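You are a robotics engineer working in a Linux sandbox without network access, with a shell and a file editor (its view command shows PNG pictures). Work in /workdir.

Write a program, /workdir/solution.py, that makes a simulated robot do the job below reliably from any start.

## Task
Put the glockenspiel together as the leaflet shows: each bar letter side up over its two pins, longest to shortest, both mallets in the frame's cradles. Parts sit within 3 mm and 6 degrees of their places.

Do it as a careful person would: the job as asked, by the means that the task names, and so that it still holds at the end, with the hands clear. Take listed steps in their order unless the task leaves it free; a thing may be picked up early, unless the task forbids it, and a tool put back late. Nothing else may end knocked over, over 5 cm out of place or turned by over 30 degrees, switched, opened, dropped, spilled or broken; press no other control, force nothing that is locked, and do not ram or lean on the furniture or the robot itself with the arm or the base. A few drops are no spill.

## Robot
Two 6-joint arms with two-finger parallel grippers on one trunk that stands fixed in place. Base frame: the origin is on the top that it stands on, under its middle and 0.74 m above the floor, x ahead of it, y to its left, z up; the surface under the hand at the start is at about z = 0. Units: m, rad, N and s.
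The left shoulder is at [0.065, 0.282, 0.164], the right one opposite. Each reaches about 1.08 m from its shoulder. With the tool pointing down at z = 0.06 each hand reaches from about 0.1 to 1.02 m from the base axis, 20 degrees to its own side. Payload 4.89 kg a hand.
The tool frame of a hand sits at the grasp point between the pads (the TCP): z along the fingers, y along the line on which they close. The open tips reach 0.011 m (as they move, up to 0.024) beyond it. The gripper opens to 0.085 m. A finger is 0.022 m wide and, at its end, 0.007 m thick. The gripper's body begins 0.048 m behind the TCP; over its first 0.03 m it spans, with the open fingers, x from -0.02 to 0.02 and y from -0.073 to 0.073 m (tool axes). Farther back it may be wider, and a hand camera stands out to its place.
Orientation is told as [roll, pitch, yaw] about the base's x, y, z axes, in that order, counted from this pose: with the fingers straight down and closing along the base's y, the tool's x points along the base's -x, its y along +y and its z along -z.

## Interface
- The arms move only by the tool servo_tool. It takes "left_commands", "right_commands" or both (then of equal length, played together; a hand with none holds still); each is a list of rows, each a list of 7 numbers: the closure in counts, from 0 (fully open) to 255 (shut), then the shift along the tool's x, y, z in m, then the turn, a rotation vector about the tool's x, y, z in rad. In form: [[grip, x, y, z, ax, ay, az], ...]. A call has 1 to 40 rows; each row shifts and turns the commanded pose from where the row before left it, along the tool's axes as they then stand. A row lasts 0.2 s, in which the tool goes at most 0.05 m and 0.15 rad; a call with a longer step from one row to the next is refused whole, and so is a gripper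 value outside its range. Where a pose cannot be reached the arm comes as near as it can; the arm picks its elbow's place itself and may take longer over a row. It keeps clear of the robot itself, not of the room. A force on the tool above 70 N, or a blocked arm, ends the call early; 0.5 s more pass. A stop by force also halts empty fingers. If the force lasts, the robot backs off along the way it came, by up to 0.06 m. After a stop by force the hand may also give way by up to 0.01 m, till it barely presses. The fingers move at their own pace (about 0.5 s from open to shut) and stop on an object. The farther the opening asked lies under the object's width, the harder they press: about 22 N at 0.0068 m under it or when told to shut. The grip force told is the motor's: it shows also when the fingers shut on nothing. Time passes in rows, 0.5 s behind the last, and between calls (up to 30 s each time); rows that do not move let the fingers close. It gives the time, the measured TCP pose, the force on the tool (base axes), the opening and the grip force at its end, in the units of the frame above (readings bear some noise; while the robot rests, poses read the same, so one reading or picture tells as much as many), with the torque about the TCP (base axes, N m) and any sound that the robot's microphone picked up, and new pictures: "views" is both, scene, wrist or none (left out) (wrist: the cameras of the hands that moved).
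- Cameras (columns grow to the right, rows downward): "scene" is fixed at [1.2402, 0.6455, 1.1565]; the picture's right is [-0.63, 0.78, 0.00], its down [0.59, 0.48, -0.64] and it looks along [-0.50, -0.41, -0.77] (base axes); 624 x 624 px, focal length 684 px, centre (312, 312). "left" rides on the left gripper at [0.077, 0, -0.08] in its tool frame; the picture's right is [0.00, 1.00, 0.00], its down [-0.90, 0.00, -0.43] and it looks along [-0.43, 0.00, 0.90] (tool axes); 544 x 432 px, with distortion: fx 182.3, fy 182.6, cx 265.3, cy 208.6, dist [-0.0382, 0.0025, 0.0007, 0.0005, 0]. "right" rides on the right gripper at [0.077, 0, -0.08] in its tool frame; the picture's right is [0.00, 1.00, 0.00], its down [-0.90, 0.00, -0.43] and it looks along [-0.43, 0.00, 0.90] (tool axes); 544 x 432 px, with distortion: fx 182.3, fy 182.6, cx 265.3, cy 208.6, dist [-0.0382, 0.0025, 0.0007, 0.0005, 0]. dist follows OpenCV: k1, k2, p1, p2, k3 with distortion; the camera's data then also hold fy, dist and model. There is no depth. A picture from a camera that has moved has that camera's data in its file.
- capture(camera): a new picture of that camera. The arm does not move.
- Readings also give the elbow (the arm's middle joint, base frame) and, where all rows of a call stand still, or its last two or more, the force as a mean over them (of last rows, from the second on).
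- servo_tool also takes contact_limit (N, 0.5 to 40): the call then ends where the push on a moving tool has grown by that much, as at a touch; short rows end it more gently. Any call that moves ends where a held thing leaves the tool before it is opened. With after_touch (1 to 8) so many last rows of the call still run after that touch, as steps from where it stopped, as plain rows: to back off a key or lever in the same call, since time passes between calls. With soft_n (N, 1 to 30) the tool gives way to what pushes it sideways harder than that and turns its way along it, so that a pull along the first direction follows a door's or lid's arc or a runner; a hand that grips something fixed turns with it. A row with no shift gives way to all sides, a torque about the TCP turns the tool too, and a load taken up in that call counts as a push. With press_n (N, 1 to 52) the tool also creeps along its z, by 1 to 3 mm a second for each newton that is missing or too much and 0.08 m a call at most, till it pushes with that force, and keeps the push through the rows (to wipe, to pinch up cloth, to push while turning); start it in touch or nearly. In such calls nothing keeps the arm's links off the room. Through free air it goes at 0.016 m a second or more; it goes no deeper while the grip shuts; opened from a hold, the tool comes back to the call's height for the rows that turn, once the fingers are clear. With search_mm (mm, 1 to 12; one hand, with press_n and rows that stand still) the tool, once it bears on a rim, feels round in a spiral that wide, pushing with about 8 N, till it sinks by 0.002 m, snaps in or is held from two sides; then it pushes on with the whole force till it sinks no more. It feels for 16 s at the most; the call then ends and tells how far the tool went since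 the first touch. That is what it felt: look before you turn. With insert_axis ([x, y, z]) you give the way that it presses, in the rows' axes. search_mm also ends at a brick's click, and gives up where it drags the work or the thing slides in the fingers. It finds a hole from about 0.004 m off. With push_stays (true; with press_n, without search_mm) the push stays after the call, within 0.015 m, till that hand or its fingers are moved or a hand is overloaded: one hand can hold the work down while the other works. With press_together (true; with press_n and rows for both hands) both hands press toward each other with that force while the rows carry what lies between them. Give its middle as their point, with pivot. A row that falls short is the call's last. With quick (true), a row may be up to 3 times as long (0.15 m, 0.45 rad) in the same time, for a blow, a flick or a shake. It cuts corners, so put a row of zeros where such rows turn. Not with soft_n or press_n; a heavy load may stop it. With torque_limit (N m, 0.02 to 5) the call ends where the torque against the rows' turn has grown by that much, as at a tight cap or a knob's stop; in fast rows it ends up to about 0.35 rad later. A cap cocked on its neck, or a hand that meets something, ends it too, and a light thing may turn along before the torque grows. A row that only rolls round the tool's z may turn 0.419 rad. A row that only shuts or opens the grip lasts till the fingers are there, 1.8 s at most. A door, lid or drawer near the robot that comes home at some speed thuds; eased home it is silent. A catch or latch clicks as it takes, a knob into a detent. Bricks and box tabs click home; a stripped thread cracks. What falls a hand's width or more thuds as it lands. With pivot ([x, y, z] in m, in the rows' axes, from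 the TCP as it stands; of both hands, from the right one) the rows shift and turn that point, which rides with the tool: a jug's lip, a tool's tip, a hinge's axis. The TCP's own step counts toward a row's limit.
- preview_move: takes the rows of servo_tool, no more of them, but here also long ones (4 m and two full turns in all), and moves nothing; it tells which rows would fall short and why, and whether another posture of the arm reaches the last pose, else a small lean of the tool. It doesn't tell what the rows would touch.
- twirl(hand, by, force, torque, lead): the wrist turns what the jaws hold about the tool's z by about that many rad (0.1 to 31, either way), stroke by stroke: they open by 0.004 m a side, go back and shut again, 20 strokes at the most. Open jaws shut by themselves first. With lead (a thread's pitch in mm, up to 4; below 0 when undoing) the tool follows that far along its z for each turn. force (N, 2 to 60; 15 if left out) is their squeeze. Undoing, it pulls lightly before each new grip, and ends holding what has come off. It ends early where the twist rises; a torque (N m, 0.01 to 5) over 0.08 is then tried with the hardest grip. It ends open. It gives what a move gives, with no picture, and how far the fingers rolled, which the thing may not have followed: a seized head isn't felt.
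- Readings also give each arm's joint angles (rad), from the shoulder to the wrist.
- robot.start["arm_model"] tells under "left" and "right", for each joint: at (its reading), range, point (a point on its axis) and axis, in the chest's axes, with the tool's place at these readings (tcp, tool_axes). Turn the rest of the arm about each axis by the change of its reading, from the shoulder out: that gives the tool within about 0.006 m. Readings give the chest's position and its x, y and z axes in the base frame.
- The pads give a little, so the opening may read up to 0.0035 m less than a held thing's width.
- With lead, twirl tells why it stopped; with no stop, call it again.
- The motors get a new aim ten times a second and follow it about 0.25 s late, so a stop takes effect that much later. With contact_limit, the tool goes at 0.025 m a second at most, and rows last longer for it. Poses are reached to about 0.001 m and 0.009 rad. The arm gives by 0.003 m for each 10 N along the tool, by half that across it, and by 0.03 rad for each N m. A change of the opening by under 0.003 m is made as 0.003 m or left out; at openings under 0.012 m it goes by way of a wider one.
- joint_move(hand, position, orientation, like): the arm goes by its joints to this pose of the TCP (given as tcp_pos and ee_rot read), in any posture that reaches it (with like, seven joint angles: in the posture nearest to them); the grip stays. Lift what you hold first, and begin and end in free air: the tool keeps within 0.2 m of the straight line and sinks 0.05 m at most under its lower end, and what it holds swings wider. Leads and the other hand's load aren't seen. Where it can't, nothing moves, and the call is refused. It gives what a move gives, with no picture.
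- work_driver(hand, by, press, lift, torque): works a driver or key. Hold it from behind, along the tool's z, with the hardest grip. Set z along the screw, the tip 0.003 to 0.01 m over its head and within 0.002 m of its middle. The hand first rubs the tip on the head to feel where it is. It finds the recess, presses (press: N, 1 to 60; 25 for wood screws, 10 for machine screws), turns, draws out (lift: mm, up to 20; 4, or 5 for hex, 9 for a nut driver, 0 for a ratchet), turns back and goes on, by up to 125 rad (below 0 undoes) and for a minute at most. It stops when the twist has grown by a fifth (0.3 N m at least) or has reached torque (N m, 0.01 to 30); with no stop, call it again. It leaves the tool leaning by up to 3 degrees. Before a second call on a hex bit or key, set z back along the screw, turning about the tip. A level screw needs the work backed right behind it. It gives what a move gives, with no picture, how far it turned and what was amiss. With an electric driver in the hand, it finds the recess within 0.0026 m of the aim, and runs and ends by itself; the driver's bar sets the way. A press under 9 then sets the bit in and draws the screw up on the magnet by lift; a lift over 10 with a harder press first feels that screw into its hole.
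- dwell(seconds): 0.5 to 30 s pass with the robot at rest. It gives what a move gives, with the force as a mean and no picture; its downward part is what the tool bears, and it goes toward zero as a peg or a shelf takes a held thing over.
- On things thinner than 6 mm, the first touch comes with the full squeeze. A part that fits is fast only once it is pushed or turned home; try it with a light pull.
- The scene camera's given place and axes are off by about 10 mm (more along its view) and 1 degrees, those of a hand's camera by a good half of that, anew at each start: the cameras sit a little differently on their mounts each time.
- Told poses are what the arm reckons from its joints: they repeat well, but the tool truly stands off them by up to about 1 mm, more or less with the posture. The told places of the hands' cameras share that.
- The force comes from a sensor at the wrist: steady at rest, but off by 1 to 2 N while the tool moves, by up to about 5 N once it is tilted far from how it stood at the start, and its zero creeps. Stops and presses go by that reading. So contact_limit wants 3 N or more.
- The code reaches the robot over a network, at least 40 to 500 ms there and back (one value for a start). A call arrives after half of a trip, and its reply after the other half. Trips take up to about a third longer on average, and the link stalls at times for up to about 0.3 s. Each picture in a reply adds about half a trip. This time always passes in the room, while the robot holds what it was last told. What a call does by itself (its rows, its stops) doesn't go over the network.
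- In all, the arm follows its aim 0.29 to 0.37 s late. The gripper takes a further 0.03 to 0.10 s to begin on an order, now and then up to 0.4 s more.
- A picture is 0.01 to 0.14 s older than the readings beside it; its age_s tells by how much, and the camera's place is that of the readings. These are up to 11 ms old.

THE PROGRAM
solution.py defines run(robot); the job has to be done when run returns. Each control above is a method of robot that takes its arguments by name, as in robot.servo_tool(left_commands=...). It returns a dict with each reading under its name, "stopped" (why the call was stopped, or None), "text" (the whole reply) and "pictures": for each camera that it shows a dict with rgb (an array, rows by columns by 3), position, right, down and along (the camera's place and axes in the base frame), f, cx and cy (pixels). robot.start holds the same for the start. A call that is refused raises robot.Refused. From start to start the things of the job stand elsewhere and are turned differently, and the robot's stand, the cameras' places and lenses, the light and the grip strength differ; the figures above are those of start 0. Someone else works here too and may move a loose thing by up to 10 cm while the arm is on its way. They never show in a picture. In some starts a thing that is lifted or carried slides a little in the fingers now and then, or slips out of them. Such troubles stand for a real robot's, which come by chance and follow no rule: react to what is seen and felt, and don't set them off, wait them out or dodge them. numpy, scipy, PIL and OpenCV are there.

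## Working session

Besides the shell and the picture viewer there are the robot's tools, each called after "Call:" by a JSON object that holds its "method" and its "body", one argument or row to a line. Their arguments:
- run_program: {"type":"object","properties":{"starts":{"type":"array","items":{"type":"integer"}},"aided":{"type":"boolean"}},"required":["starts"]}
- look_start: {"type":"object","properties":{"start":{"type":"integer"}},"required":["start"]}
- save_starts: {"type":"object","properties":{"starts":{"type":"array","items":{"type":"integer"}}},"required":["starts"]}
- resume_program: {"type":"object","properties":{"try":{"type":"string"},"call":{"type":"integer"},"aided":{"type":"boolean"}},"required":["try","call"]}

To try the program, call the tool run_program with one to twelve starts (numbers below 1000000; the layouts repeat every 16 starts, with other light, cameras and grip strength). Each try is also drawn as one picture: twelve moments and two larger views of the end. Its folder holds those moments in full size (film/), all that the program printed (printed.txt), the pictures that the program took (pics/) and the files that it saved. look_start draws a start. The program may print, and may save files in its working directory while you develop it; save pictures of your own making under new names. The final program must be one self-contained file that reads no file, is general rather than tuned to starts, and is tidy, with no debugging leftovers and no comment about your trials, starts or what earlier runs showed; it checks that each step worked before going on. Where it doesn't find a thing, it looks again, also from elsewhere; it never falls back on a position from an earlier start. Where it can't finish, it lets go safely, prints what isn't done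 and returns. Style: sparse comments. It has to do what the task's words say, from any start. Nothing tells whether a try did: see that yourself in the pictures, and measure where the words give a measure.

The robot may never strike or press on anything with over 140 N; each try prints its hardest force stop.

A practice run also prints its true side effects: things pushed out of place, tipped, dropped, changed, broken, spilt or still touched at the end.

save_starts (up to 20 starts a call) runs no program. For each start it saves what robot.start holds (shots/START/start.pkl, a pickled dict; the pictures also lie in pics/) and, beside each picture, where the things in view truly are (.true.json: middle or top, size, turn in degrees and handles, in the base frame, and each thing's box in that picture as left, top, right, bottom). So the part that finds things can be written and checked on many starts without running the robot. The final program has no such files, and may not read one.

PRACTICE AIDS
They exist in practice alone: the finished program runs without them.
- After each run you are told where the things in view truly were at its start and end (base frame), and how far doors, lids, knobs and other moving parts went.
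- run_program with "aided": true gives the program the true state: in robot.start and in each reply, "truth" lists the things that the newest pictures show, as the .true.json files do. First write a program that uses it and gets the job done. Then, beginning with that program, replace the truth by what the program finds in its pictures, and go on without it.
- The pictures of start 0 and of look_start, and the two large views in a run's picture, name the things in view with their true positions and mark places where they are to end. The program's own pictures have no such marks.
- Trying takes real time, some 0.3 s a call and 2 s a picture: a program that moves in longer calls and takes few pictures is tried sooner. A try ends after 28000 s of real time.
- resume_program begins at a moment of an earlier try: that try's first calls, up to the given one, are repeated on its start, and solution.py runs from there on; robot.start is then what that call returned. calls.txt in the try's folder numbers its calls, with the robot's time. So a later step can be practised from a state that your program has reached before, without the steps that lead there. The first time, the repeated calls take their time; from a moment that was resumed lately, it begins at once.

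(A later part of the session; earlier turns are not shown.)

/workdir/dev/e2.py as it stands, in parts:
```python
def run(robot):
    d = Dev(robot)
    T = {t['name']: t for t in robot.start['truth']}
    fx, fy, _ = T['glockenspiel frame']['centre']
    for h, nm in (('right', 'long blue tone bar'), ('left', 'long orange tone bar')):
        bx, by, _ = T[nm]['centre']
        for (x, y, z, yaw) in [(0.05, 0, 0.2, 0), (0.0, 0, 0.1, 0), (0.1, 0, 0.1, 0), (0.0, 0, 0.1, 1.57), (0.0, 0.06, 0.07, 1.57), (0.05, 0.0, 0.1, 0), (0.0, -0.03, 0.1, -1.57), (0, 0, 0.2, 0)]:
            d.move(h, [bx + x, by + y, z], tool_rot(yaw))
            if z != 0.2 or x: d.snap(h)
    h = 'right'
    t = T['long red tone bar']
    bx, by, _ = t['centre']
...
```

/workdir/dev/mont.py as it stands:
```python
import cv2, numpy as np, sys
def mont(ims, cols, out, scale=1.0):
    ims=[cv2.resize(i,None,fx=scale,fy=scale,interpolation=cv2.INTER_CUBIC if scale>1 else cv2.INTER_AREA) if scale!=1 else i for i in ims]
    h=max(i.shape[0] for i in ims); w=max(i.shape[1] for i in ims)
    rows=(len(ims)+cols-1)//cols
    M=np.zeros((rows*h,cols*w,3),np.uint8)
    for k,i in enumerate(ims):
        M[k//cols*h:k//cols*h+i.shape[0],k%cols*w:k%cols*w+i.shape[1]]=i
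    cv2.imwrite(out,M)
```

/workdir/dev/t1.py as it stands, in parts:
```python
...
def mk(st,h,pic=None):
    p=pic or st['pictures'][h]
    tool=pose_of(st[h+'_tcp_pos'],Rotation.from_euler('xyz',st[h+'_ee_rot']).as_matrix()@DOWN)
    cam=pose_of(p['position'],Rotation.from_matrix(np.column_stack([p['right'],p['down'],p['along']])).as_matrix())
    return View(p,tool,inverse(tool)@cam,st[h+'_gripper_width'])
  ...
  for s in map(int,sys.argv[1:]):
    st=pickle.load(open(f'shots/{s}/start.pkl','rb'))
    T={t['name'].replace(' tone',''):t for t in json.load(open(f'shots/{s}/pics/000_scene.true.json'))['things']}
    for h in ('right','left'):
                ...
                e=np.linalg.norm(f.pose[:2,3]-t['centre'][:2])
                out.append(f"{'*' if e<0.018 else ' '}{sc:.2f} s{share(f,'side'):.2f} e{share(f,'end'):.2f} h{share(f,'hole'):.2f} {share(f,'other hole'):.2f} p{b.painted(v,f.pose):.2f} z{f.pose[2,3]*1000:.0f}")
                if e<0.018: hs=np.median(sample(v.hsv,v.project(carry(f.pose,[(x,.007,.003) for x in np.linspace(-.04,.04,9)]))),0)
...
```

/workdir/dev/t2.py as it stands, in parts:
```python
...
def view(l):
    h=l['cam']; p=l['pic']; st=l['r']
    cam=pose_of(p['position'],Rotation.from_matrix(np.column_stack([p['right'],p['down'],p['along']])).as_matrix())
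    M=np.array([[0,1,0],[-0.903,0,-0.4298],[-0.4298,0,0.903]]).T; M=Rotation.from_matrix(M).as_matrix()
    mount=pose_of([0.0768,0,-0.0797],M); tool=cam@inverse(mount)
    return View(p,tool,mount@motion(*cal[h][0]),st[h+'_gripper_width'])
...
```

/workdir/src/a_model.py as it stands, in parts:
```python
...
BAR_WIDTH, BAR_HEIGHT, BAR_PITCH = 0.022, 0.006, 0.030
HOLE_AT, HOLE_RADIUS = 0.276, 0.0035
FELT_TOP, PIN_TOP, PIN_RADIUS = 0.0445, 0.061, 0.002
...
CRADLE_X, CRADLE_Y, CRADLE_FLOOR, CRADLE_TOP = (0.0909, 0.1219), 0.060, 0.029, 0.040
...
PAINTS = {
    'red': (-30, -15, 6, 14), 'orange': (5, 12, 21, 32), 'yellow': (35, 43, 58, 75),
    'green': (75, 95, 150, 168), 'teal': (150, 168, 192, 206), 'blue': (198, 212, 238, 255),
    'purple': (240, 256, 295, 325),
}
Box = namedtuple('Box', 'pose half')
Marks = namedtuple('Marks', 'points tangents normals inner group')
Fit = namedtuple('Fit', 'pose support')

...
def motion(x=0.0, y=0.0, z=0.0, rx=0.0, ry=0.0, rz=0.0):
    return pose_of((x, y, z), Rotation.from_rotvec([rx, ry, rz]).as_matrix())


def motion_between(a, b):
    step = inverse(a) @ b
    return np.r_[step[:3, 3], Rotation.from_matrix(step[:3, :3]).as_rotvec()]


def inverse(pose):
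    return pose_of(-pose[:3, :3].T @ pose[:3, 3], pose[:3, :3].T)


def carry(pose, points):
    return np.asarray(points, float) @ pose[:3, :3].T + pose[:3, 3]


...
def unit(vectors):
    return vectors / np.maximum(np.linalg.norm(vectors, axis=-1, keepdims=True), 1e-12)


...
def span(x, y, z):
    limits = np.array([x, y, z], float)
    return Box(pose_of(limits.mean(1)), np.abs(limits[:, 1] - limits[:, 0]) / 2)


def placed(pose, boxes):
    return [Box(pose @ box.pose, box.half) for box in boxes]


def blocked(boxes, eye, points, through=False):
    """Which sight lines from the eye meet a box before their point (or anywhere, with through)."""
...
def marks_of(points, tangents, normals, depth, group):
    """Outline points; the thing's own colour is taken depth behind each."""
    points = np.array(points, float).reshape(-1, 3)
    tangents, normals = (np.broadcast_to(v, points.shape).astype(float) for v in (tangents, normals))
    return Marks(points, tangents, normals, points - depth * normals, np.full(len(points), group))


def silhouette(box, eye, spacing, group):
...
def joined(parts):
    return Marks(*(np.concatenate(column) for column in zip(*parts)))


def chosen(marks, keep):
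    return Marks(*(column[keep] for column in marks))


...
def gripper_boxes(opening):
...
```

```bash
cd /workdir && sed -i 's/HOLE_AT, HOLE_RADIUS = 0.276, 0.0035/HOLE_AT, HOLE_RADIUS = 0.276, 0.0032/' src/a_model.py && cat > src/b_vision.py <<'EOF'


# ---------------------------------------------------------------- pictures

class View:
    """One picture of a hand camera, with the tool's pose and the fingers that hide parts of it."""

    def __init__(self, picture, tool, mount, opening):
        self.rgb = cv2.GaussianBlur(picture['rgb'].astype(np.float32), (0, 0), 0.5)
        self.hsv = cv2.cvtColor(cv2.GaussianBlur(self.rgb, (0, 0), 0.8) / 255, cv2.COLOR_RGB2HSV)
        self.focal = np.array([picture['f'], picture.get('fy', picture['f'])])
        self.centre = np.array([picture['cx'], picture['cy']])
        self.lens = np.array(picture.get('dist', np.zeros(5)), float)
        self.tool = tool
        self.hand = placed(tool, gripper_boxes(opening))
        self.remount(mount)

    def remount(self, mount):
        self.camera = self.tool @ mount
        self.eye = self.camera[:3, 3]
        self.spots = None

    def project(self, points):
        q = (points - self.eye) @ self.camera[:3, :3]
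        depth = np.maximum(q[..., 2], 0.3 * np.hypot(q[..., 0], q[..., 1]) + 1e-6)
        x, y = q[..., 0] / depth, q[..., 1] / depth
        k1, k2, p1, p2, k3 = self.lens
        r2 = x * x + y * y
        gain = 1 + r2 * (k1 + r2 * (k2 + r2 * k3))
        return np.stack([x * gain + 2 * p1 * x * y + p2 * (r2 + 2 * x * x),
                         y * gain + p1 * (r2 + 2 * y * y) + 2 * p2 * x * y], -1) * self.focal + self.centre

    def shows(self, points, hiding=()):
        pixels = self.project(points)
        inside = ((pixels > 3) & (pixels < np.array(self.rgb.shape[1::-1]) - 4)).all(-1)
        return inside & ~blocked(self.hand + list(hiding), self.eye, points)

    def at(self, image, points):
        return sample(image, self.project(points))

    def flat(self, image, centre, radius, cell):
        """The image laid onto the level plane through centre: its grid of points, values and what is in sight."""
        steps = np.arange(-radius, radius + cell / 2, cell)
        grid = np.stack([*np.meshgrid(steps, steps, indexing='ij'), np.zeros((len(steps),) * 2)], -1) + centre
        shown = cv2.resize(self.shows(grid[::4, ::4]).astype(np.uint8), grid.shape[:2], interpolation=cv2.INTER_NEAREST)
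        return grid, self.at(image, grid), shown

    def paint(self, name):
        """How much each pixel looks like that paint, from 0 to 1."""
        limits = np.array(PAINTS[name], float)
        hue = (self.hsv[..., 0] - limits.mean() + 180) % 360 - 180 + limits.mean()
        return (np.interp(hue, limits, [0, 1, 1, 0]) * np.interp(self.hsv[..., 1], [0.08, 0.3], [0, 1])
                * np.interp(self.hsv[..., 2], [0.08, 0.18], [0, 1])).astype(np.float32)

    def darkness(self):
        value = self.hsv[..., 2]
        return np.interp(value / (cv2.GaussianBlur(value, (0, 0), 10) + 0.01), [0.5, 0.95], [1, 0]).astype(np.float32)

    def dark_spots(self):
        """Where rays to hole-sized dark spots meet the bars' usual height, and how dark each is."""
        if self.spots is None:
            radius = min(1.5 * self.eye[2], 0.45)
            grid, value, shown = self.flat(np.log(self.rgb.max(-1) + 10), np.r_[self.eye[:2], 0.026], radius, 0.001)
            smooth = cv2.GaussianBlur(value, (0, 0), 1.2)
            ring = np.min([np.roll(smooth, step, (0, 1)) for step in
                           ((7, 0), (-7, 0), (0, 7), (0, -7), (5, 5), (5, -5), (-5, 5), (-5, -5))], 0)
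            depth = (ring - cv2.GaussianBlur(value, (0, 0), 1.8)) * shown
            peaks = (depth >= cv2.dilate(depth, np.ones((9, 9), np.uint8))) & (depth > 0.06)
            best = np.argsort(-depth[peaks])[:150]
            self.spots = grid[peaks][best], depth[peaks][best]
        return self.spots


def sample(image, pixels):
    flat = pixels.reshape(-1, 2).astype(np.float32)
    rows = np.resize(flat, (len(flat) // 1024 + 1, 1024, 2))
    values = cv2.remap(image, rows, None, cv2.INTER_LINEAR, borderMode=cv2.BORDER_REPLICATE)
    return values.reshape(-1, *image.shape[2:])[:len(flat)].reshape(pixels.shape[:-1] + image.shape[2:])


def match_stencil(view, image, stencil, size, centre, radius, turns, count, cell=0.002):
    """The best level poses of a stencil(x, y) of weights, in the plane through centre."""
    grid, plane, shown = view.flat(image, centre, radius + size, cell)
    steps = np.arange(-round(size / cell), round(size / cell) + 1) * cell
    x, y = np.meshgrid(steps, steps, indexing='ij')
    best, best_turn = np.full(plane.shape, -np.inf, np.float32), np.zeros(plane.shape)
    for turn in turns:
        weights = stencil(x * np.cos(turn) + y * np.sin(turn), y * np.cos(turn) - x * np.sin(turn))
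        up, down = np.maximum(weights, 0), np.maximum(-weights, 0)
        kernel = (up / up.sum() - down / down.sum()).astype(np.float32)
        score = cv2.filter2D(plane * shown, -1, kernel, borderType=cv2.BORDER_CONSTANT)
        best_turn[score > best] = turn
        best = np.maximum(best, score)
    best[np.linalg.norm(grid - centre, axis=-1) > radius] = 0
    found = []
    while len(found) < count and best.max() > 0.1:
        peak = np.unravel_index(best.argmax(), best.shape)
        found.append(motion(*grid[peak], rz=best_turn[peak]))
        best[np.linalg.norm(grid - grid[peak], axis=-1) < 0.02] = 0
    return found


# ---------------------------------------------------------------- fitting outlines to edges

def find_edges(view, thing, pose, reach, hiding=()):
    """For each visible mark of the thing, the picture's edge across it within reach pixels."""
    marks = thing.marks(carry(inverse(pose), view.eye))
    points, normals = carry(pose, marks.points), marks.normals @ pose[:3, :3].T
    keep = view.shows(points, hiding) & view.shows(points + 0.002 * normals, hiding)
    marks, points, normals = chosen(marks, keep), points[keep], normals[keep]
    pixels = view.project(points)
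    along = view.project(points + 1e-4 * marks.tangents @ pose[:3, :3].T) - pixels
    across = unit(along[:, ::-1] * [-1, 1])
    across *= np.sign((across * (view.project(points + 1e-4 * normals) - pixels)).sum(1))[:, None]
    offsets = np.arange(-reach - 1, reach + 1.01, 0.25)
    strips = sample(view.rgb, pixels[:, None] + across[:, None] * offsets[:, None])
    level = thing.unlike(strips, view.at(view.rgb, carry(pose, marks.inner))[:, None])
    slope = level[:, 4:] - level[:, :-4]
    before, middle, after = slope[:, :-2], slope[:, 1:-1], slope[:, 2:]
    offsets = offsets[3:-3]
    merit = (middle * (middle >= before) * (middle >= after) * (middle > thing.faintest)
             * np.exp(-0.5 * (offsets / reach) ** 2) / (1 + 8 * level[:, 1:-5]))
    pick = np.arange(len(points)), merit.argmax(1)
    bend = np.minimum(before[pick] - 2 * middle[pick] + after[pick], -1e-9)
    offset = offsets[pick[1]] + np.clip(0.125 * (before[pick] - after[pick]) / bend, -0.2, 0.2)
    return Edges(view, marks.points, pixels + across * offset[:, None], across, marks.group, merit[pick] > 0)


def misfit(edges, pose):
    gap = edges.view.project(carry(pose, edges.points)) - edges.pixels
    return (gap * edges.normals).sum(1) * edges.found


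def fit_outline(views, thing, guess, slack, reaches=(4, 3, 2, 1.5, 1.5), hiding=()):
    """Moves the guess onto the pictures' edges; slack is its uncertainty along and about its own axes."""
    def errors(step):
        return np.concatenate([misfit(e, guess @ motion(*step)) for e in edges])

    slack, change = np.array(slack, float), np.zeros(6)
    for reach in reaches:
        edges = [find_edges(view, thing, guess @ motion(*change), reach, hiding) for view in views]
        for _ in range(3):
            error = errors(change)
            slopes = np.column_stack([(errors(change + 1e-6 * axis) - error) / 1e-6 for axis in np.eye(6)])
            weighted = slopes.T / (1 + (error / (0.3 * reach)) ** 2)
            change -= np.linalg.solve(weighted @ slopes + np.diag(slack ** -2.0),
                                      weighted @ error + change / slack ** 2)
    good = (np.abs(errors(change)) < 0.8) & np.concatenate([e.found for e in edges])
    group = np.concatenate([e.group for e in edges])
    support = {name: (int(good[group == name].sum()), int((group == name).sum())) for name in thing.groups}
    return Fit(guess @ motion(*change), support)


def share(fit, *groups):
    good, seen = np.sum([fit.support[name] for name in groups], 0)
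    return good / max(seen, 1)


def unlike_colour(strips, inner):
    """Distance from the thing's own colour, in which mere shading counts less."""
    shade = ((strips - inner) * unit(inner)).sum(-1)
    distance = np.sqrt(np.maximum(((strips - inner) ** 2).sum(-1) - 0.5 * shade ** 2, 0))
    return distance / (np.linalg.norm(inner, axis=-1) + 20)


# ---------------------------------------------------------------- the things

class Frame:
    groups = ('felt', 'pin', 'cradle')
    faintest = 0.025

    def __init__(self):
        self.pose = None
        self.pins = np.array([[side * HOLE_AT * length, BAR_PITCH * (k - 6), 0]
                              for k, length in enumerate(BAR_LENGTHS) for side in (-1, 1)])
        self.felts = [Box(motion(side * 0.0359, 0, FELT_TOP - 0.001, rz=side * 0.059), np.array([0.005, 0.2003, 0.001]))
                      for side in (-1, 1)]
        self.cradles = []
        for x in CRADLE_X:
            for y in ((side * CRADLE_Y - 0.005, side * CRADLE_Y + 0.005) for side in (-1, 1)):
                self.cradles += [span((x - 0.009, x + 0.009), y, (0.0095, CRADLE_FLOOR)),
                                 span((x - 0.009, x - 0.0045), y, (CRADLE_FLOOR, CRADLE_TOP)),
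                                 span((x + 0.0045, x + 0.009), y, (CRADLE_FLOOR, CRADLE_TOP))]
        self.wood = [Box(felt.pose @ motion(z=-FELT_TOP / 2), np.array([0.006, 0.2, FELT_TOP / 2 - 0.001]))
                     for felt in self.felts]
        self.wood += [span((-0.059, 0.133), (-0.212, -0.2), (0, 0.04)), span((-0.036, 0.133), (0.2, 0.212), (0, 0.04)),
                      span((0.08, 0.133), (-0.2, 0.2), (0, 0.0095))]

    @staticmethod
    def stencil(x, y):
        off = np.abs(np.abs(x) - 0.0359 + 0.059 * y)
        felts = (np.abs(y) < 0.2) * ((off < 0.005) - 1.0 * (off > 0.008) * (off < 0.016))
        return felts - 4.0 * (np.abs(np.abs(y) - 0.208) < 0.005) * (off < 0.005)

    def marks(self, eye):
        marks = joined([part for box in self.felts for part in silhouette(box, eye, 0.004, 'felt')]
                       + [part for box in self.cradles for part in silhouette(box, eye, 0.003, 'cradle')])
        unseen = blocked(self.wood, eye, marks.points)
        for gap in (0.0003, 0.002):
            unseen |= blocked(self.felts + self.cradles, eye, marks.points + gap * marks.normals, through=True)
        parts = [chosen(marks, ~unseen)]
        pins = self.pins[np.linalg.norm((self.pins - eye)[:, :2], axis=1) > 0.03]
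        sideways = unit(np.cross([0, 0, 1], pins - eye))
        for height in (0.049, 0.0525, 0.0545, 0.0565):
            for normals in (sideways, -sideways):
                points = pins + [0, 0, height] + PIN_RADIUS * normals
                parts.append(marks_of(points, (0, 0, 1), normals, PIN_RADIUS, 'pin'))
        return joined(parts)

    @staticmethod
    def unlike(strips, inner):
        light = strips.mean(-1) / 255
        return light - light.min(1, keepdims=True)


class Bar:
    """Its x runs along it toward the top of its letter, its z out of the face that lies up."""
    groups = ('side', 'end', 'hole', 'other hole')
    faintest = 0.015
    unlike = staticmethod(unlike_colour)

    def __init__(self, slot):
        self.paint = list(PAINTS)[slot % 7]
        self.name = f"{'long' if slot < 7 else 'short'} {self.paint} bar"
        self.half = np.array([BAR_LENGTHS[slot], BAR_WIDTH, BAR_HEIGHT]) / 2
        self.hole = HOLE_AT * BAR_LENGTHS[slot]
        self.boxes = [Box(np.eye(4), self.half)]
        self.seat = motion(0, BAR_PITCH * (slot - 6), FELT_TOP + self.half[2], rz=np.pi)
        self.pose = None

    def stencil(self, x, y):
        beyond, beside = np.abs(x) - self.half[0], np.abs(y) - self.half[1]
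        inside = (beyond < 0) & (beside < -0.001) & (np.abs(x) > 0.008)
        return (inside * (1.0 + (beyond > -0.012)) - (beyond < 0) * (beside > 0.002) * (beside < 0.008)
                - 3.0 * (beyond > 0.002) * (beyond < 0.012) * (beside < 0))

    def marks(self, eye):
        length, width, top = self.half
        along = np.arange(0.010, length - 0.002, 0.004)
        parts = []
        for side, name in ((1, 'hole'), (-1, 'other hole')):
            parts += [
                marks_of([(x, side * width, top) for x in (*along, *-along)], (1, 0, 0), (0, side, 0), 0.0035, 'side'),
                marks_of([(side * length, y, top) for y in np.linspace(-0.008, 0.008, 7)], (0, 1, 0), (side, 0, 0),
                         0.0035, 'end'),
                marks_of([side * self.hole, 0, top] + HOLE_RADIUS * SPOKES, np.cross(SPOKES, (0, 0, 1)), -SPOKES,
                         0.0035, name)]
        return joined(parts)

    def painted(self, view, pose, hiding=()):
        spots = carry(pose, [(x, y, self.half[2]) for x in np.linspace(-0.9, 0.9, 14) * self.half[0]
                             for y in (-0.007, 0.007)])
        spots = spots[view.shows(spots, hiding)]
        if len(spots) < 8:
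            return False
        colours = view.at(view.rgb, spots)
        vivid = colours[np.argsort(colours.min(1) / (colours.max(1) + 1))[:len(spots) // 2]]
        hue, saturation, _ = cv2.cvtColor(np.median(vivid, 0)[None, None] / 255, cv2.COLOR_RGB2HSV)[0, 0]
        first, full, last_full, last = PAINTS[self.paint]
        return saturation > 0.12 and (hue - (first + full) / 2) % 360 < (last + last_full - first - full) / 2

    def credit(self, view, fit, hiding=()):
        """How well a fit bears this bar out, from 0 to 1."""
        if fit.support['side'][1] < 16 or not self.painted(view, fit.pose, hiding):
            return 0.0
        holes = sorted(min(fit.support[name][0] / 12, 1) for name in ('hole', 'other hole'))
        return (share(fit, 'side') + min(fit.support['end'][0] / 12, 1) + 1.3 * holes[0] + 0.7 * holes[1]) / 4

    def guesses(self, view):
        """Poses that pairs of dark spots with this paint between them suggest, the likeliest first."""
        spots, depth = view.dark_spots()
        i, j = np.triu_indices(len(spots), 1)
        scale = 2 * self.hole / np.linalg.norm(spots[i] - spots[j], axis=1)
        ends = [view.eye + (spots[k] - view.eye) * scale[:, None] for k in (i, j)]
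        found = []
        for n in np.flatnonzero((ends[0][:, 2] > -0.02) & (ends[0][:, 2] < 0.08)):
            a, b = ends[0][n], ends[1][n]
            pose = motion(*(a + b) / 2, rz=np.arctan2(*(a - b)[1::-1])) @ motion(z=-self.half[2])
            if self.painted(view, pose):
                face = view.at(view.rgb, carry(pose, [(x, y, self.half[2]) for x in np.linspace(-0.9, 0.9, 10) * self.half[0]
                                                      for y in (-0.0075, 0.0075)]))
                spread = np.linalg.norm(face - np.median(face, 0), axis=1).mean() / (face.mean() + 10)
                found.append((min(depth[i[n]], depth[j[n]], 0.5) / (spread + 0.1), pose))
        return [pose for _, pose in sorted(found, key=lambda entry: -entry[0])]
EOF
python3 - <<'EOF'
s=open('/workdir/src/a_model.py').read()
s=s.replace("Fit = namedtuple('Fit', 'pose support')","Edges = namedtuple('Edges', 'view points pixels normals group found')\nFit = namedtuple('Fit', 'pose support')\nSPOKES = np.array([(np.cos(a), np.sin(a), 0) for a in np.arange(16) * np.pi / 8])")
s=s.replace("""    'red': (-30, -15, 6, 14), 'orange': (5, 12, 21, 32), 'yellow': (35, 43, 58, 75),
    'green': (75, 95, 150, 168), 'teal': (150, 168, 192, 206), 'blue': (198, 212, 238, 255),
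    'purple': (240, 256, 295, 325),""","""    'red': (-30, -15, 9, 17), 'orange': (9, 17, 24, 38), 'yellow': (32, 40, 58, 75),
    'green': (65, 85, 142, 162), 'teal': (142, 162, 192, 208), 'blue': (198, 212, 240, 258),
    'purple': (240, 258, 305, 335),""")
open('/workdir/src/a_model.py','w').write(s)
EOF
cat > dev/t3.py <<'EOF'
import sys; sys.path.insert(0,'dev')
from t1 import *
good=[];bad=[];miss=[]
for s in range(16):
    st=pickle.load(open(f'shots/{s}/start.pkl','rb'))
    T={t['name'].replace(' tone',''):t for t in json.load(open(f'shots/{s}/pics/000_scene.true.json'))['things']}
    for h in ('right','left'):
        v=mk(st,h); t0=time.time()
        for k in range(13):
            b=Bar(k); t=T[b.name]
            g=motion(*t['centre'],rz=np.radians(t['yaw']+90))
            vis=v.shows(carry(g,[[b.half[0]+.01,.02,0],[-b.half[0]-.01,.02,0],[b.half[0]+.01,-.02,0],[-b.half[0]-.01,-.02,0]])).all() and np.linalg.norm((v.eye-g[:3,3])[:2])<0.3
            got=False
            for r,g in enumerate(b.guesses(v)[:3]):
                f=fit_outline([v],b,g,[.01,.01,.01,.02,.03,.1],(2,1.5,1.5)); c=b.credit(v,f)
                if np.linalg.norm(f.pose[:2,3]-t['centre'][:2])<0.022: got=True; good.append((round(c,2),r,s,h,b.name))
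                else: bad.append((round(c,2),r,s,h,b.name,np.round(f.pose[:3,3],3)))
            if vis and not got: miss.append((s,h,b.name))
        t1_=time.time()
        F=Frame(); t=T['glockenspiel frame']; g=motion(*t['centre'][:2],rz=np.radians(t['yaw']-90))@motion(-0.0368)
        c=match_stencil(v,v.darkness(),F.stencil,0.22,np.array([0.42,0,FELT_TOP]),0.25,np.radians(np.arange(-30,31,2)),2)
        o=[]
        for q in c:
            f=fit_outline([v],F,q@motion(z=-FELT_TOP),[.01,.01,.008,.01,.01,.05]); o.append((np.round(motion_between(g,f.pose)[[0,1,2,5]]*1000),[round(share(f,n),2) for n in F.groups],sum(x[0] for x in f.support.values())))
        print(s,h,round(t1_-t0,1),round(time.time()-t1_,1),o[0] if o else None, o[1][1:] if len(o)>1 else None)
print(len(good),sorted(good)[:12]); print(len(bad),sorted(bad,key=lambda x:-x[0])[:10]); print(miss); print(np.bincount([g[1] for g in good]))
EOF
python3 dev/t3.py | sed 's/np.float64//g; s/array//g'
```

```text
0 right 1.0 0.5 (([-11.,  10.,  -4.,  -1.]), [(0.79), (0.66), (0.92)], 637) ([(0.67), (0.38), (0.44)], 438)
0 left 0.9 0.6 (([-3., -1., -4.,  7.]), [(0.93), (0.57), (0.99)], 682) ([(0.89), (0.16), (0.13)], 427)
1 right 1.1 0.5 (([ 78., -42.,   1., 104.]), [(0.43), (0.22), (0.09)], 236) ([(0.48), (0.2), (0.25)], 281)
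1 left 1.0 0.5 (([ -1.,  -4., -10., -11.]), [(0.48), (0.72), (0.91)], 504) ([(0.54), (0.2), (0.37)], 330)
2 right 1.6 0.7 (([-1., -2.,  3.,  5.]), [(0.82), (0.7), (0.86)], 640) ([(0.8), (0.32), (0.02)], 401)
2 left 1.0 0.7 (([ 62.,  -4.,  -1., 121.]), [(0.5), (0.41), (0.06)], 297) ([(0.48), (0.44), (0.05)], 298)
3 right 1.4 0.7 (([ 1., -0., -9.,  3.]), [(0.94), (0.65), (0.98)], 709) ([(0.79), (0.27), (0.43)], 466)
3 left 0.9 0.7 (([ 65.,  53.,  -3., 120.]), [(0.3), (0.1), (0.06)], 138) ([(0.31), (0.35), (0.08)], 183)
4 right 2.0 0.6 (([-2.,  2.,  3.,  1.]), [(0.79), (0.82), (0.85)], 605) ([(0.58), (0.27), (0.15)], 300)
4 left 1.7 0.7 (([-2., -1.,  4.,  4.]), [(0.89), (0.62), (0.96)], 662) ([(0.87), (0.37), (0.03)], 441)
5 right 1.3 0.7 (([-0., -0.,  8., -9.]), [(0.92), (0.62), (0.97)], 691) ([(0.89), (0.3), (0.02)], 436)
5 left 0.9 0.6 (([104.,  59.,   7., 132.]), [(0.18), (0.04), (0.21)], 103) ([(0.18), (0.06), (0.22)], 117)
6 right 1.3 0.6 (([ 2., -9., -7.,  2.]), [(0.97), (0.66), (0.98)], 709) ([(0.82), (0.31), (0.13)], 423)
6 left 1.9 0.6 (([-11.,   1.,  -7.,  -2.]), [(0.99), (0.34), (0.99)], 657) ([(0.93), (0.17), (0.23)], 462)
7 right 1.5 0.7 (([  2., -20.,  -6.,   2.]), [(0.56), (0.22), (0.09)], 291) ([(0.69), (0.44), (0.86)], 531)
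7 left 2.9 0.7 (([-1., -2., -3.,  3.]), [(0.94), (0.96), (0.96)], 755) ([(0.81), (0.53), (0.02)], 451)
8 right 1.7 0.7 (([ 1., -0.,  2., -1.]), [(0.59), (0.7), (0.85)], 550) ([(0.68), (0.31), (0.02)], 349)
8 left 1.4 0.7 (([ 8.,  5., -3., -6.]), [(0.93), (0.7), (0.98)], 707) ([(0.83), (0.31), (0.06)], 419)
9 right 1.2 0.7 (([-7., -2.,  3.,  1.]), [(0.94), (0.87), (0.96)], 770) ([(0.78), (0.3), (0.58)], 504)
9 left 1.0 0.7 (([ 7.,  5.,  4., 14.]), [(0.82), (0.88), (0.91)], 677) ([(0.78), (0.24), (0.14)], 397)
10 right 0.9 0.5 (([  2., -12.,  -9.,  -6.]), [(0.81), (0.28), (0.74)], 525) ([(0.89), (0.86), (0.99)], 710)
10 left 1.2 0.7 (([-4.,  5.,  5., -8.]), [(0.53), (0.73), (0.83)], 500) ([(0.77), (0.4), (0.01)], 396)
11 right 1.7 0.6 (([-6.,  9., -2.,  5.]), [(0.67), (0.67), (0.8)], 550) ([(0.64), (0.28), (0.24)], 364)
11 left 1.1 0.5 (([-5.,  4., 11.,  2.]), [(0.89), (0.84), (0.92)], 714) ([(0.91), (0.32), (0.0)], 443)
12 right 1.2 0.6 (([-5., -4.,  2., -0.]), [(0.96), (0.75), (0.98)], 722) ([(0.93), (0.12), (0.02)], 402)
12 left 1.6 0.5 (([-0., -1., -6., -7.]), [(0.77), (0.91), (0.78)], 638) ([(0.74), (0.19), (0.1)], 364)
13 right 1.0 0.6 (([ 71., -27.,  -1., 109.]), [(0.47), (0.16), (0.23)], 219) ([(0.54), (0.4), (0.13)], 236)
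13 left 0.9 0.6 (([-1.,  5.,  4., -1.]), [(0.7), (0.67), (0.85)], 585) ([(0.47), (0.36), (0.07)], 282)
14 right 1.0 0.7 (([-2., -1., -2., 17.]), [(0.73), (0.86), (0.99)], 680) ([(0.6), (0.25), (0.33)], 368)
14 left 1.3 0.7 (([ 1., -3.,  2., 13.]), [(0.99), (0.77), (0.99)], 754) ([(0.93), (0.46), (0.09)], 499)
15 right 1.5 0.7 (([-6.,  0.,  6.,  2.]), [(0.72), (0.7), (0.88)], 600) ([(0.78), (0.27), (0.0)], 382)
15 left 1.4 0.5 (([ 6., -0., -8.,  3.]), [(0.95), (0.89), (0.99)], 767) ([(0.79), (0.49), (0.07)], 437)
282 [(0.0, 1, 7, 'left', 'short green bar'), (0.0, 1, 15, 'right', 'short red bar'), ((0.43), 2, 9, 'right', 'long teal bar'), ((0.44), 1, 4, 'right', 'long teal bar'), ((0.48), 2, 2, 'right', 'long blue bar'), ((0.51), 1, 12, 'right', 'short red bar'), ((0.52), 1, 4, 'left', 'short teal bar'), ((0.53), 2, 8, 'right', 'short red bar'), ((0.54), 1, 3, 'left', 'long purple bar'), ((0.54), 1, 8, 'right', 'short red bar'), ((0.55), 1, 5, 'right', 'short red bar'), ((0.56), 1, 4, 'left', 'long purple bar')]
528 [((0.88), 2, 4, 'left', 'short yellow bar', ([0.469, 0.512, 0.05 ])), ((0.87), 2, 8, 'right', 'short yellow bar', ([ 0.652, -0.332, -0.014])), ((0.87), 0, 9, 'left', 'long teal bar', ([ 0.464,  0.483, -0.003])), ((0.85), 0, 7, 'left', 'long red bar', ([0.469, 0.492, 0.02 ])), ((0.84), 1, 4, 'right', 'long yellow bar', ([ 0.53 , -0.159,  0.054])), ((0.84), 2, 15, 'right', 'short yellow bar', ([ 0.637, -0.363, -0.027])), ((0.83), 2, 11, 'left', 'long yellow bar', ([0.582, 0.391, 0.013])), ((0.82), 1, 0, 'right', 'short yellow bar', ([ 0.603, -0.257,  0.034])), ((0.82), 1, 3, 'left', 'short orange bar', ([0.425, 0.13 , 0.019])), ((0.81), 0, 7, 'left', 'long teal bar', ([ 0.539,  0.512, -0.003]))]
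[(1, 'left', 'short orange bar')]
[192  51  39]
```

```bash
cd /workdir; ls -la . src dev v runs; cat src/a_model.py
```

```text
.:
total 40
drwxr-xr-x  9 agent agent 4096 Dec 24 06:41 .
drwxr-xr-x 22 root  root  4096 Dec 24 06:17 ..
drwxr-xr-x  2 agent agent 4096 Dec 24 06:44 dev
drwxr-xr-x  2 agent agent 4096 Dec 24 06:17 pics
drwxr-xr-x  5 agent agent 4096 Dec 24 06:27 runs
drwxr-xr-x 18 agent agent 4096 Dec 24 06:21 shots
-rw-r--r--  1 agent agent 4040 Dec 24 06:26 solution.py
drwxr-xr-x  2 agent agent 4096 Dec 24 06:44 src
drwxr-xr-x  3 agent agent 4096 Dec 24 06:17 start0
drwxr-xr-x  2 agent agent 4096 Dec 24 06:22 v

dev:
total 80
drwxr-xr-x 2 agent agent 4096 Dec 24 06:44 .
drwxr-xr-x 9 agent agent 4096 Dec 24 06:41 ..
-rw-r--r-- 1 agent agent 2008 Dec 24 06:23 base.py
-rw-r--r-- 1 agent agent  346 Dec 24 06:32 cal0.pkl
-rw-r--r-- 1 agent agent 1146 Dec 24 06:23 e1.py
-rw-r--r-- 1 agent agent 2032 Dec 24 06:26 e2.py
-rw-r--r-- 1 agent agent 1676 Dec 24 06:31 geo.py
-rw-r--r-- 1 agent agent  282 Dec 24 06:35 leaf.pkl
-rw-r--r-- 1 agent agent  730 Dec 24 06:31 m1.py
-rw-r--r-- 1 agent agent 2991 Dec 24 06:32 m2.py
-rw-r--r-- 1 agent agent  852 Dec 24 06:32 m3.py
-rw-r--r-- 1 agent agent 1017 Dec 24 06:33 m4.py
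-rw-r--r-- 1 agent agent 5128 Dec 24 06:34 m5.py
-rw-r--r-- 1 agent agent 1486 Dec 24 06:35 m6.py
-rw-r--r-- 1 agent agent  520 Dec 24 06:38 m7.py
-rw-r--r-- 1 agent agent  476 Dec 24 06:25 mont.py
-rw-r--r-- 1 agent agent 1744 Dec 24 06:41 t1.py
-rw-r--r-- 1 agent agent 1575 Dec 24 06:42 t2.py
-rw-r--r-- 1 agent agent 1837 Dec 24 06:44 t3.py

runs:
total 20
drwxr-xr-x 5 agent agent 4096 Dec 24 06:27 .
drwxr-xr-x 9 agent agent 4096 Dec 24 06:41 ..
drwxr-xr-x 3 agent agent 4096 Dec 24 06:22 002_start4
drwxr-xr-x 4 agent agent 4096 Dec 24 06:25 003_start0
drwxr-xr-x 4 agent agent 4096 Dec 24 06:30 004_start0

src:
total 32
drwxr-xr-x 2 agent agent  4096 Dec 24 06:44 .
drwxr-xr-x 9 agent agent  4096 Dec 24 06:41 ..
-rw-r--r-- 1 agent agent  5292 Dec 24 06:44 a_model.py
-rw-r--r-- 1 agent agent 15323 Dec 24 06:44 b_vision.py

v:
total 18864
drwxr-xr-x 2 agent agent    4096 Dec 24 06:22 .
drwxr-xr-x 9 agent agent    4096 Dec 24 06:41 ..
-rw-r--r-- 1 agent agent 2648552 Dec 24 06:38 a.png
-rw-r--r-- 1 agent agent 2321585 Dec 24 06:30 b.png
-rw-r--r-- 1 agent agent 1382916 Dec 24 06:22 leaf.png
-rw-r--r-- 1 agent agent 2272586 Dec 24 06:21 s0big.png
-rw-r--r-- 1 agent agent 2723105 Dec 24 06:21 scene0.png
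-rw-r--r-- 1 agent agent 2594796 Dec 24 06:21 scene1.png
-rw-r--r-- 1 agent agent 2591217 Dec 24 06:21 scene2.png
-rw-r--r-- 1 agent agent 2760803 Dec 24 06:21 scene3.png
"""Assembles the glockenspiel: 13 bars over their pins, then both mallets into the cradles."""
from collections import namedtuple

import cv2
import numpy as np
from scipy.optimize import least_squares
from scipy.spatial.transform import Rotation

# Sizes in m. The frame's x runs from the bars to the cradles, its y from long bars to short ones.
BAR_LENGTHS = 0.1733 * 2 ** (-np.array([0, 2, 4, 5, 7, 9, 11, 12, 14, 16, 17, 19, 21]) / 24)
BAR_WIDTH, BAR_HEIGHT, BAR_PITCH = 0.022, 0.006, 0.030
HOLE_AT, HOLE_RADIUS = 0.276, 0.0032
FELT_TOP, PIN_TOP, PIN_RADIUS = 0.0445, 0.061, 0.002
BOARD_BAR_Z = 0.023
CRADLE_X, CRADLE_Y, CRADLE_FLOOR, CRADLE_TOP = (0.0909, 0.1219), 0.060, 0.029, 0.040
MALLET_HALF, HEAD_AT, HEAD_RADIUS, SHAFT_RADIUS = 0.115, 0.104, 0.011, 0.0035

# Hue in degrees where each paint begins, is full, stays full and ends.
PAINTS = {
    'red': (-30, -15, 9, 17), 'orange': (9, 17, 24, 38), 'yellow': (32, 40, 58, 75),
    'green': (65, 85, 142, 162), 'teal': (142, 162, 192, 208), 'blue': (198, 212, 240, 258),
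    'purple': (240, 258, 305, 335),
}

Box = namedtuple('Box', 'pose half')
Marks = namedtuple('Marks', 'points tangents normals inner group')
Edges = namedtuple('Edges', 'view points pixels normals group found')
Fit = namedtuple('Fit', 'pose support')
SPOKES = np.array([(np.cos(a), np.sin(a), 0) for a in np.arange(16) * np.pi / 8])


# ---------------------------------------------------------------- geometry

def pose_of(position=(0, 0, 0), axes=np.eye(3)):
    pose = np.eye(4)
    pose[:3, :3], pose[:3, 3] = axes, position
    return pose


def motion(x=0.0, y=0.0, z=0.0, rx=0.0, ry=0.0, rz=0.0):
    return pose_of((x, y, z), Rotation.from_rotvec([rx, ry, rz]).as_matrix())


def motion_between(a, b):
    step = inverse(a) @ b
    return np.r_[step[:3, 3], Rotation.from_matrix(step[:3, :3]).as_rotvec()]


def inverse(pose):
    return pose_of(-pose[:3, :3].T @ pose[:3, 3], pose[:3, :3].T)


def carry(pose, points):
    return np.asarray(points, float) @ pose[:3, :3].T + pose[:3, 3]


def heading(pose):
    return np.arctan2(pose[1, 0], pose[0, 0])


def levelled(pose):
    return motion(*pose[:3, 3], rz=heading(pose))


def unit(vectors):
    return vectors / np.maximum(np.linalg.norm(vectors, axis=-1, keepdims=True), 1e-12)


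def wrapped(angle):
    return (angle + np.pi) % (2 * np.pi) - np.pi


def span(x, y, z):
    limits = np.array([x, y, z], float)
    return Box(pose_of(limits.mean(1)), np.abs(limits[:, 1] - limits[:, 0]) / 2)


def placed(pose, boxes):
    return [Box(pose @ box.pose, box.half) for box in boxes]


def blocked(boxes, eye, points, through=False):
    """Which sight lines from the eye meet a box before their point (or anywhere, with through)."""
    hit = np.zeros(points.shape[:-1], bool)
    for box in boxes:
        origin = carry(inverse(box.pose), eye)
        ray = (points - eye) @ box.pose[:3, :3] + 1e-12
        a, b = (-box.half - origin) / ray, (box.half - origin) / ray
        enter, leave = np.minimum(a, b).max(-1), np.maximum(a, b).min(-1)
        hit |= (enter < leave) & (leave > 0) & (through | (enter < 0.995))
    return hit


def marks_of(points, tangents, normals, depth, group):
    """Outline points; the thing's own colour is taken depth behind each."""
    points = np.array(points, float).reshape(-1, 3)
    tangents, normals = (np.broadcast_to(v, points.shape).astype(float) for v in (tangents, normals))
    return Marks(points, tangents, normals, points - depth * normals, np.full(len(points), group))


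def silhouette(box, eye, spacing, group):
    origin, axes = carry(inverse(box.pose), eye), box.pose[:3, :3]
    parts = []
    for k in np.flatnonzero(box.half > 0.004):
        i, j, room = (k + 1) % 3, (k + 2) % 3, box.half[k] - 0.002
        for si, sj in ((1, 1), (1, -1), (-1, 1), (-1, -1)):
            if (origin[i] * si > box.half[i]) != (origin[j] * sj > box.half[j]):
                edge = np.zeros((int(2 * room / spacing) + 2, 3))
                edge[:, i], edge[:, j] = si * box.half[i], sj * box.half[j]
                edge[:, k] = np.linspace(-room, room, len(edge))
                normals = unit(np.cross(np.eye(3)[k], edge - origin))
                normals *= np.sign((normals * edge).sum(1))[:, None]
                parts.append(marks_of(carry(box.pose, edge), axes[:, k], normals @ axes.T, 0.002, group))
    return parts


def joined(parts):
    return Marks(*(np.concatenate(column) for column in zip(*parts)))


def chosen(marks, keep):
    return Marks(*(column[keep] for column in marks))


def tip_reach(opening):
    """How far the fingertips lie beyond the TCP; the fingers swing on an arc."""
    return np.sqrt(0.0567 ** 2 - (opening / 2 - 0.0055) ** 2) - 0.0320


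def gripper_boxes(opening):
    tip, inside = tip_reach(opening), opening / 2
    boxes = [span((-0.038, 0.038), (-0.04, 0.04), (-0.15, -0.075)),
             span((-0.02, 0.02), (-0.073, 0.073), (-0.078, -0.048))]
    for side in (-1, 1):
        boxes += [span((-0.011, 0.011), (side * inside, side * (inside + 0.008)), (tip - 0.018, tip)),
                  span((-0.012, 0.012), (side * inside, side * (inside + 0.014)), (tip - 0.04, tip - 0.018)),
                  span((-0.02, 0.02), (side * inside, side * (inside + 0.035)), (-0.048, tip - 0.04))]
    return boxes
```

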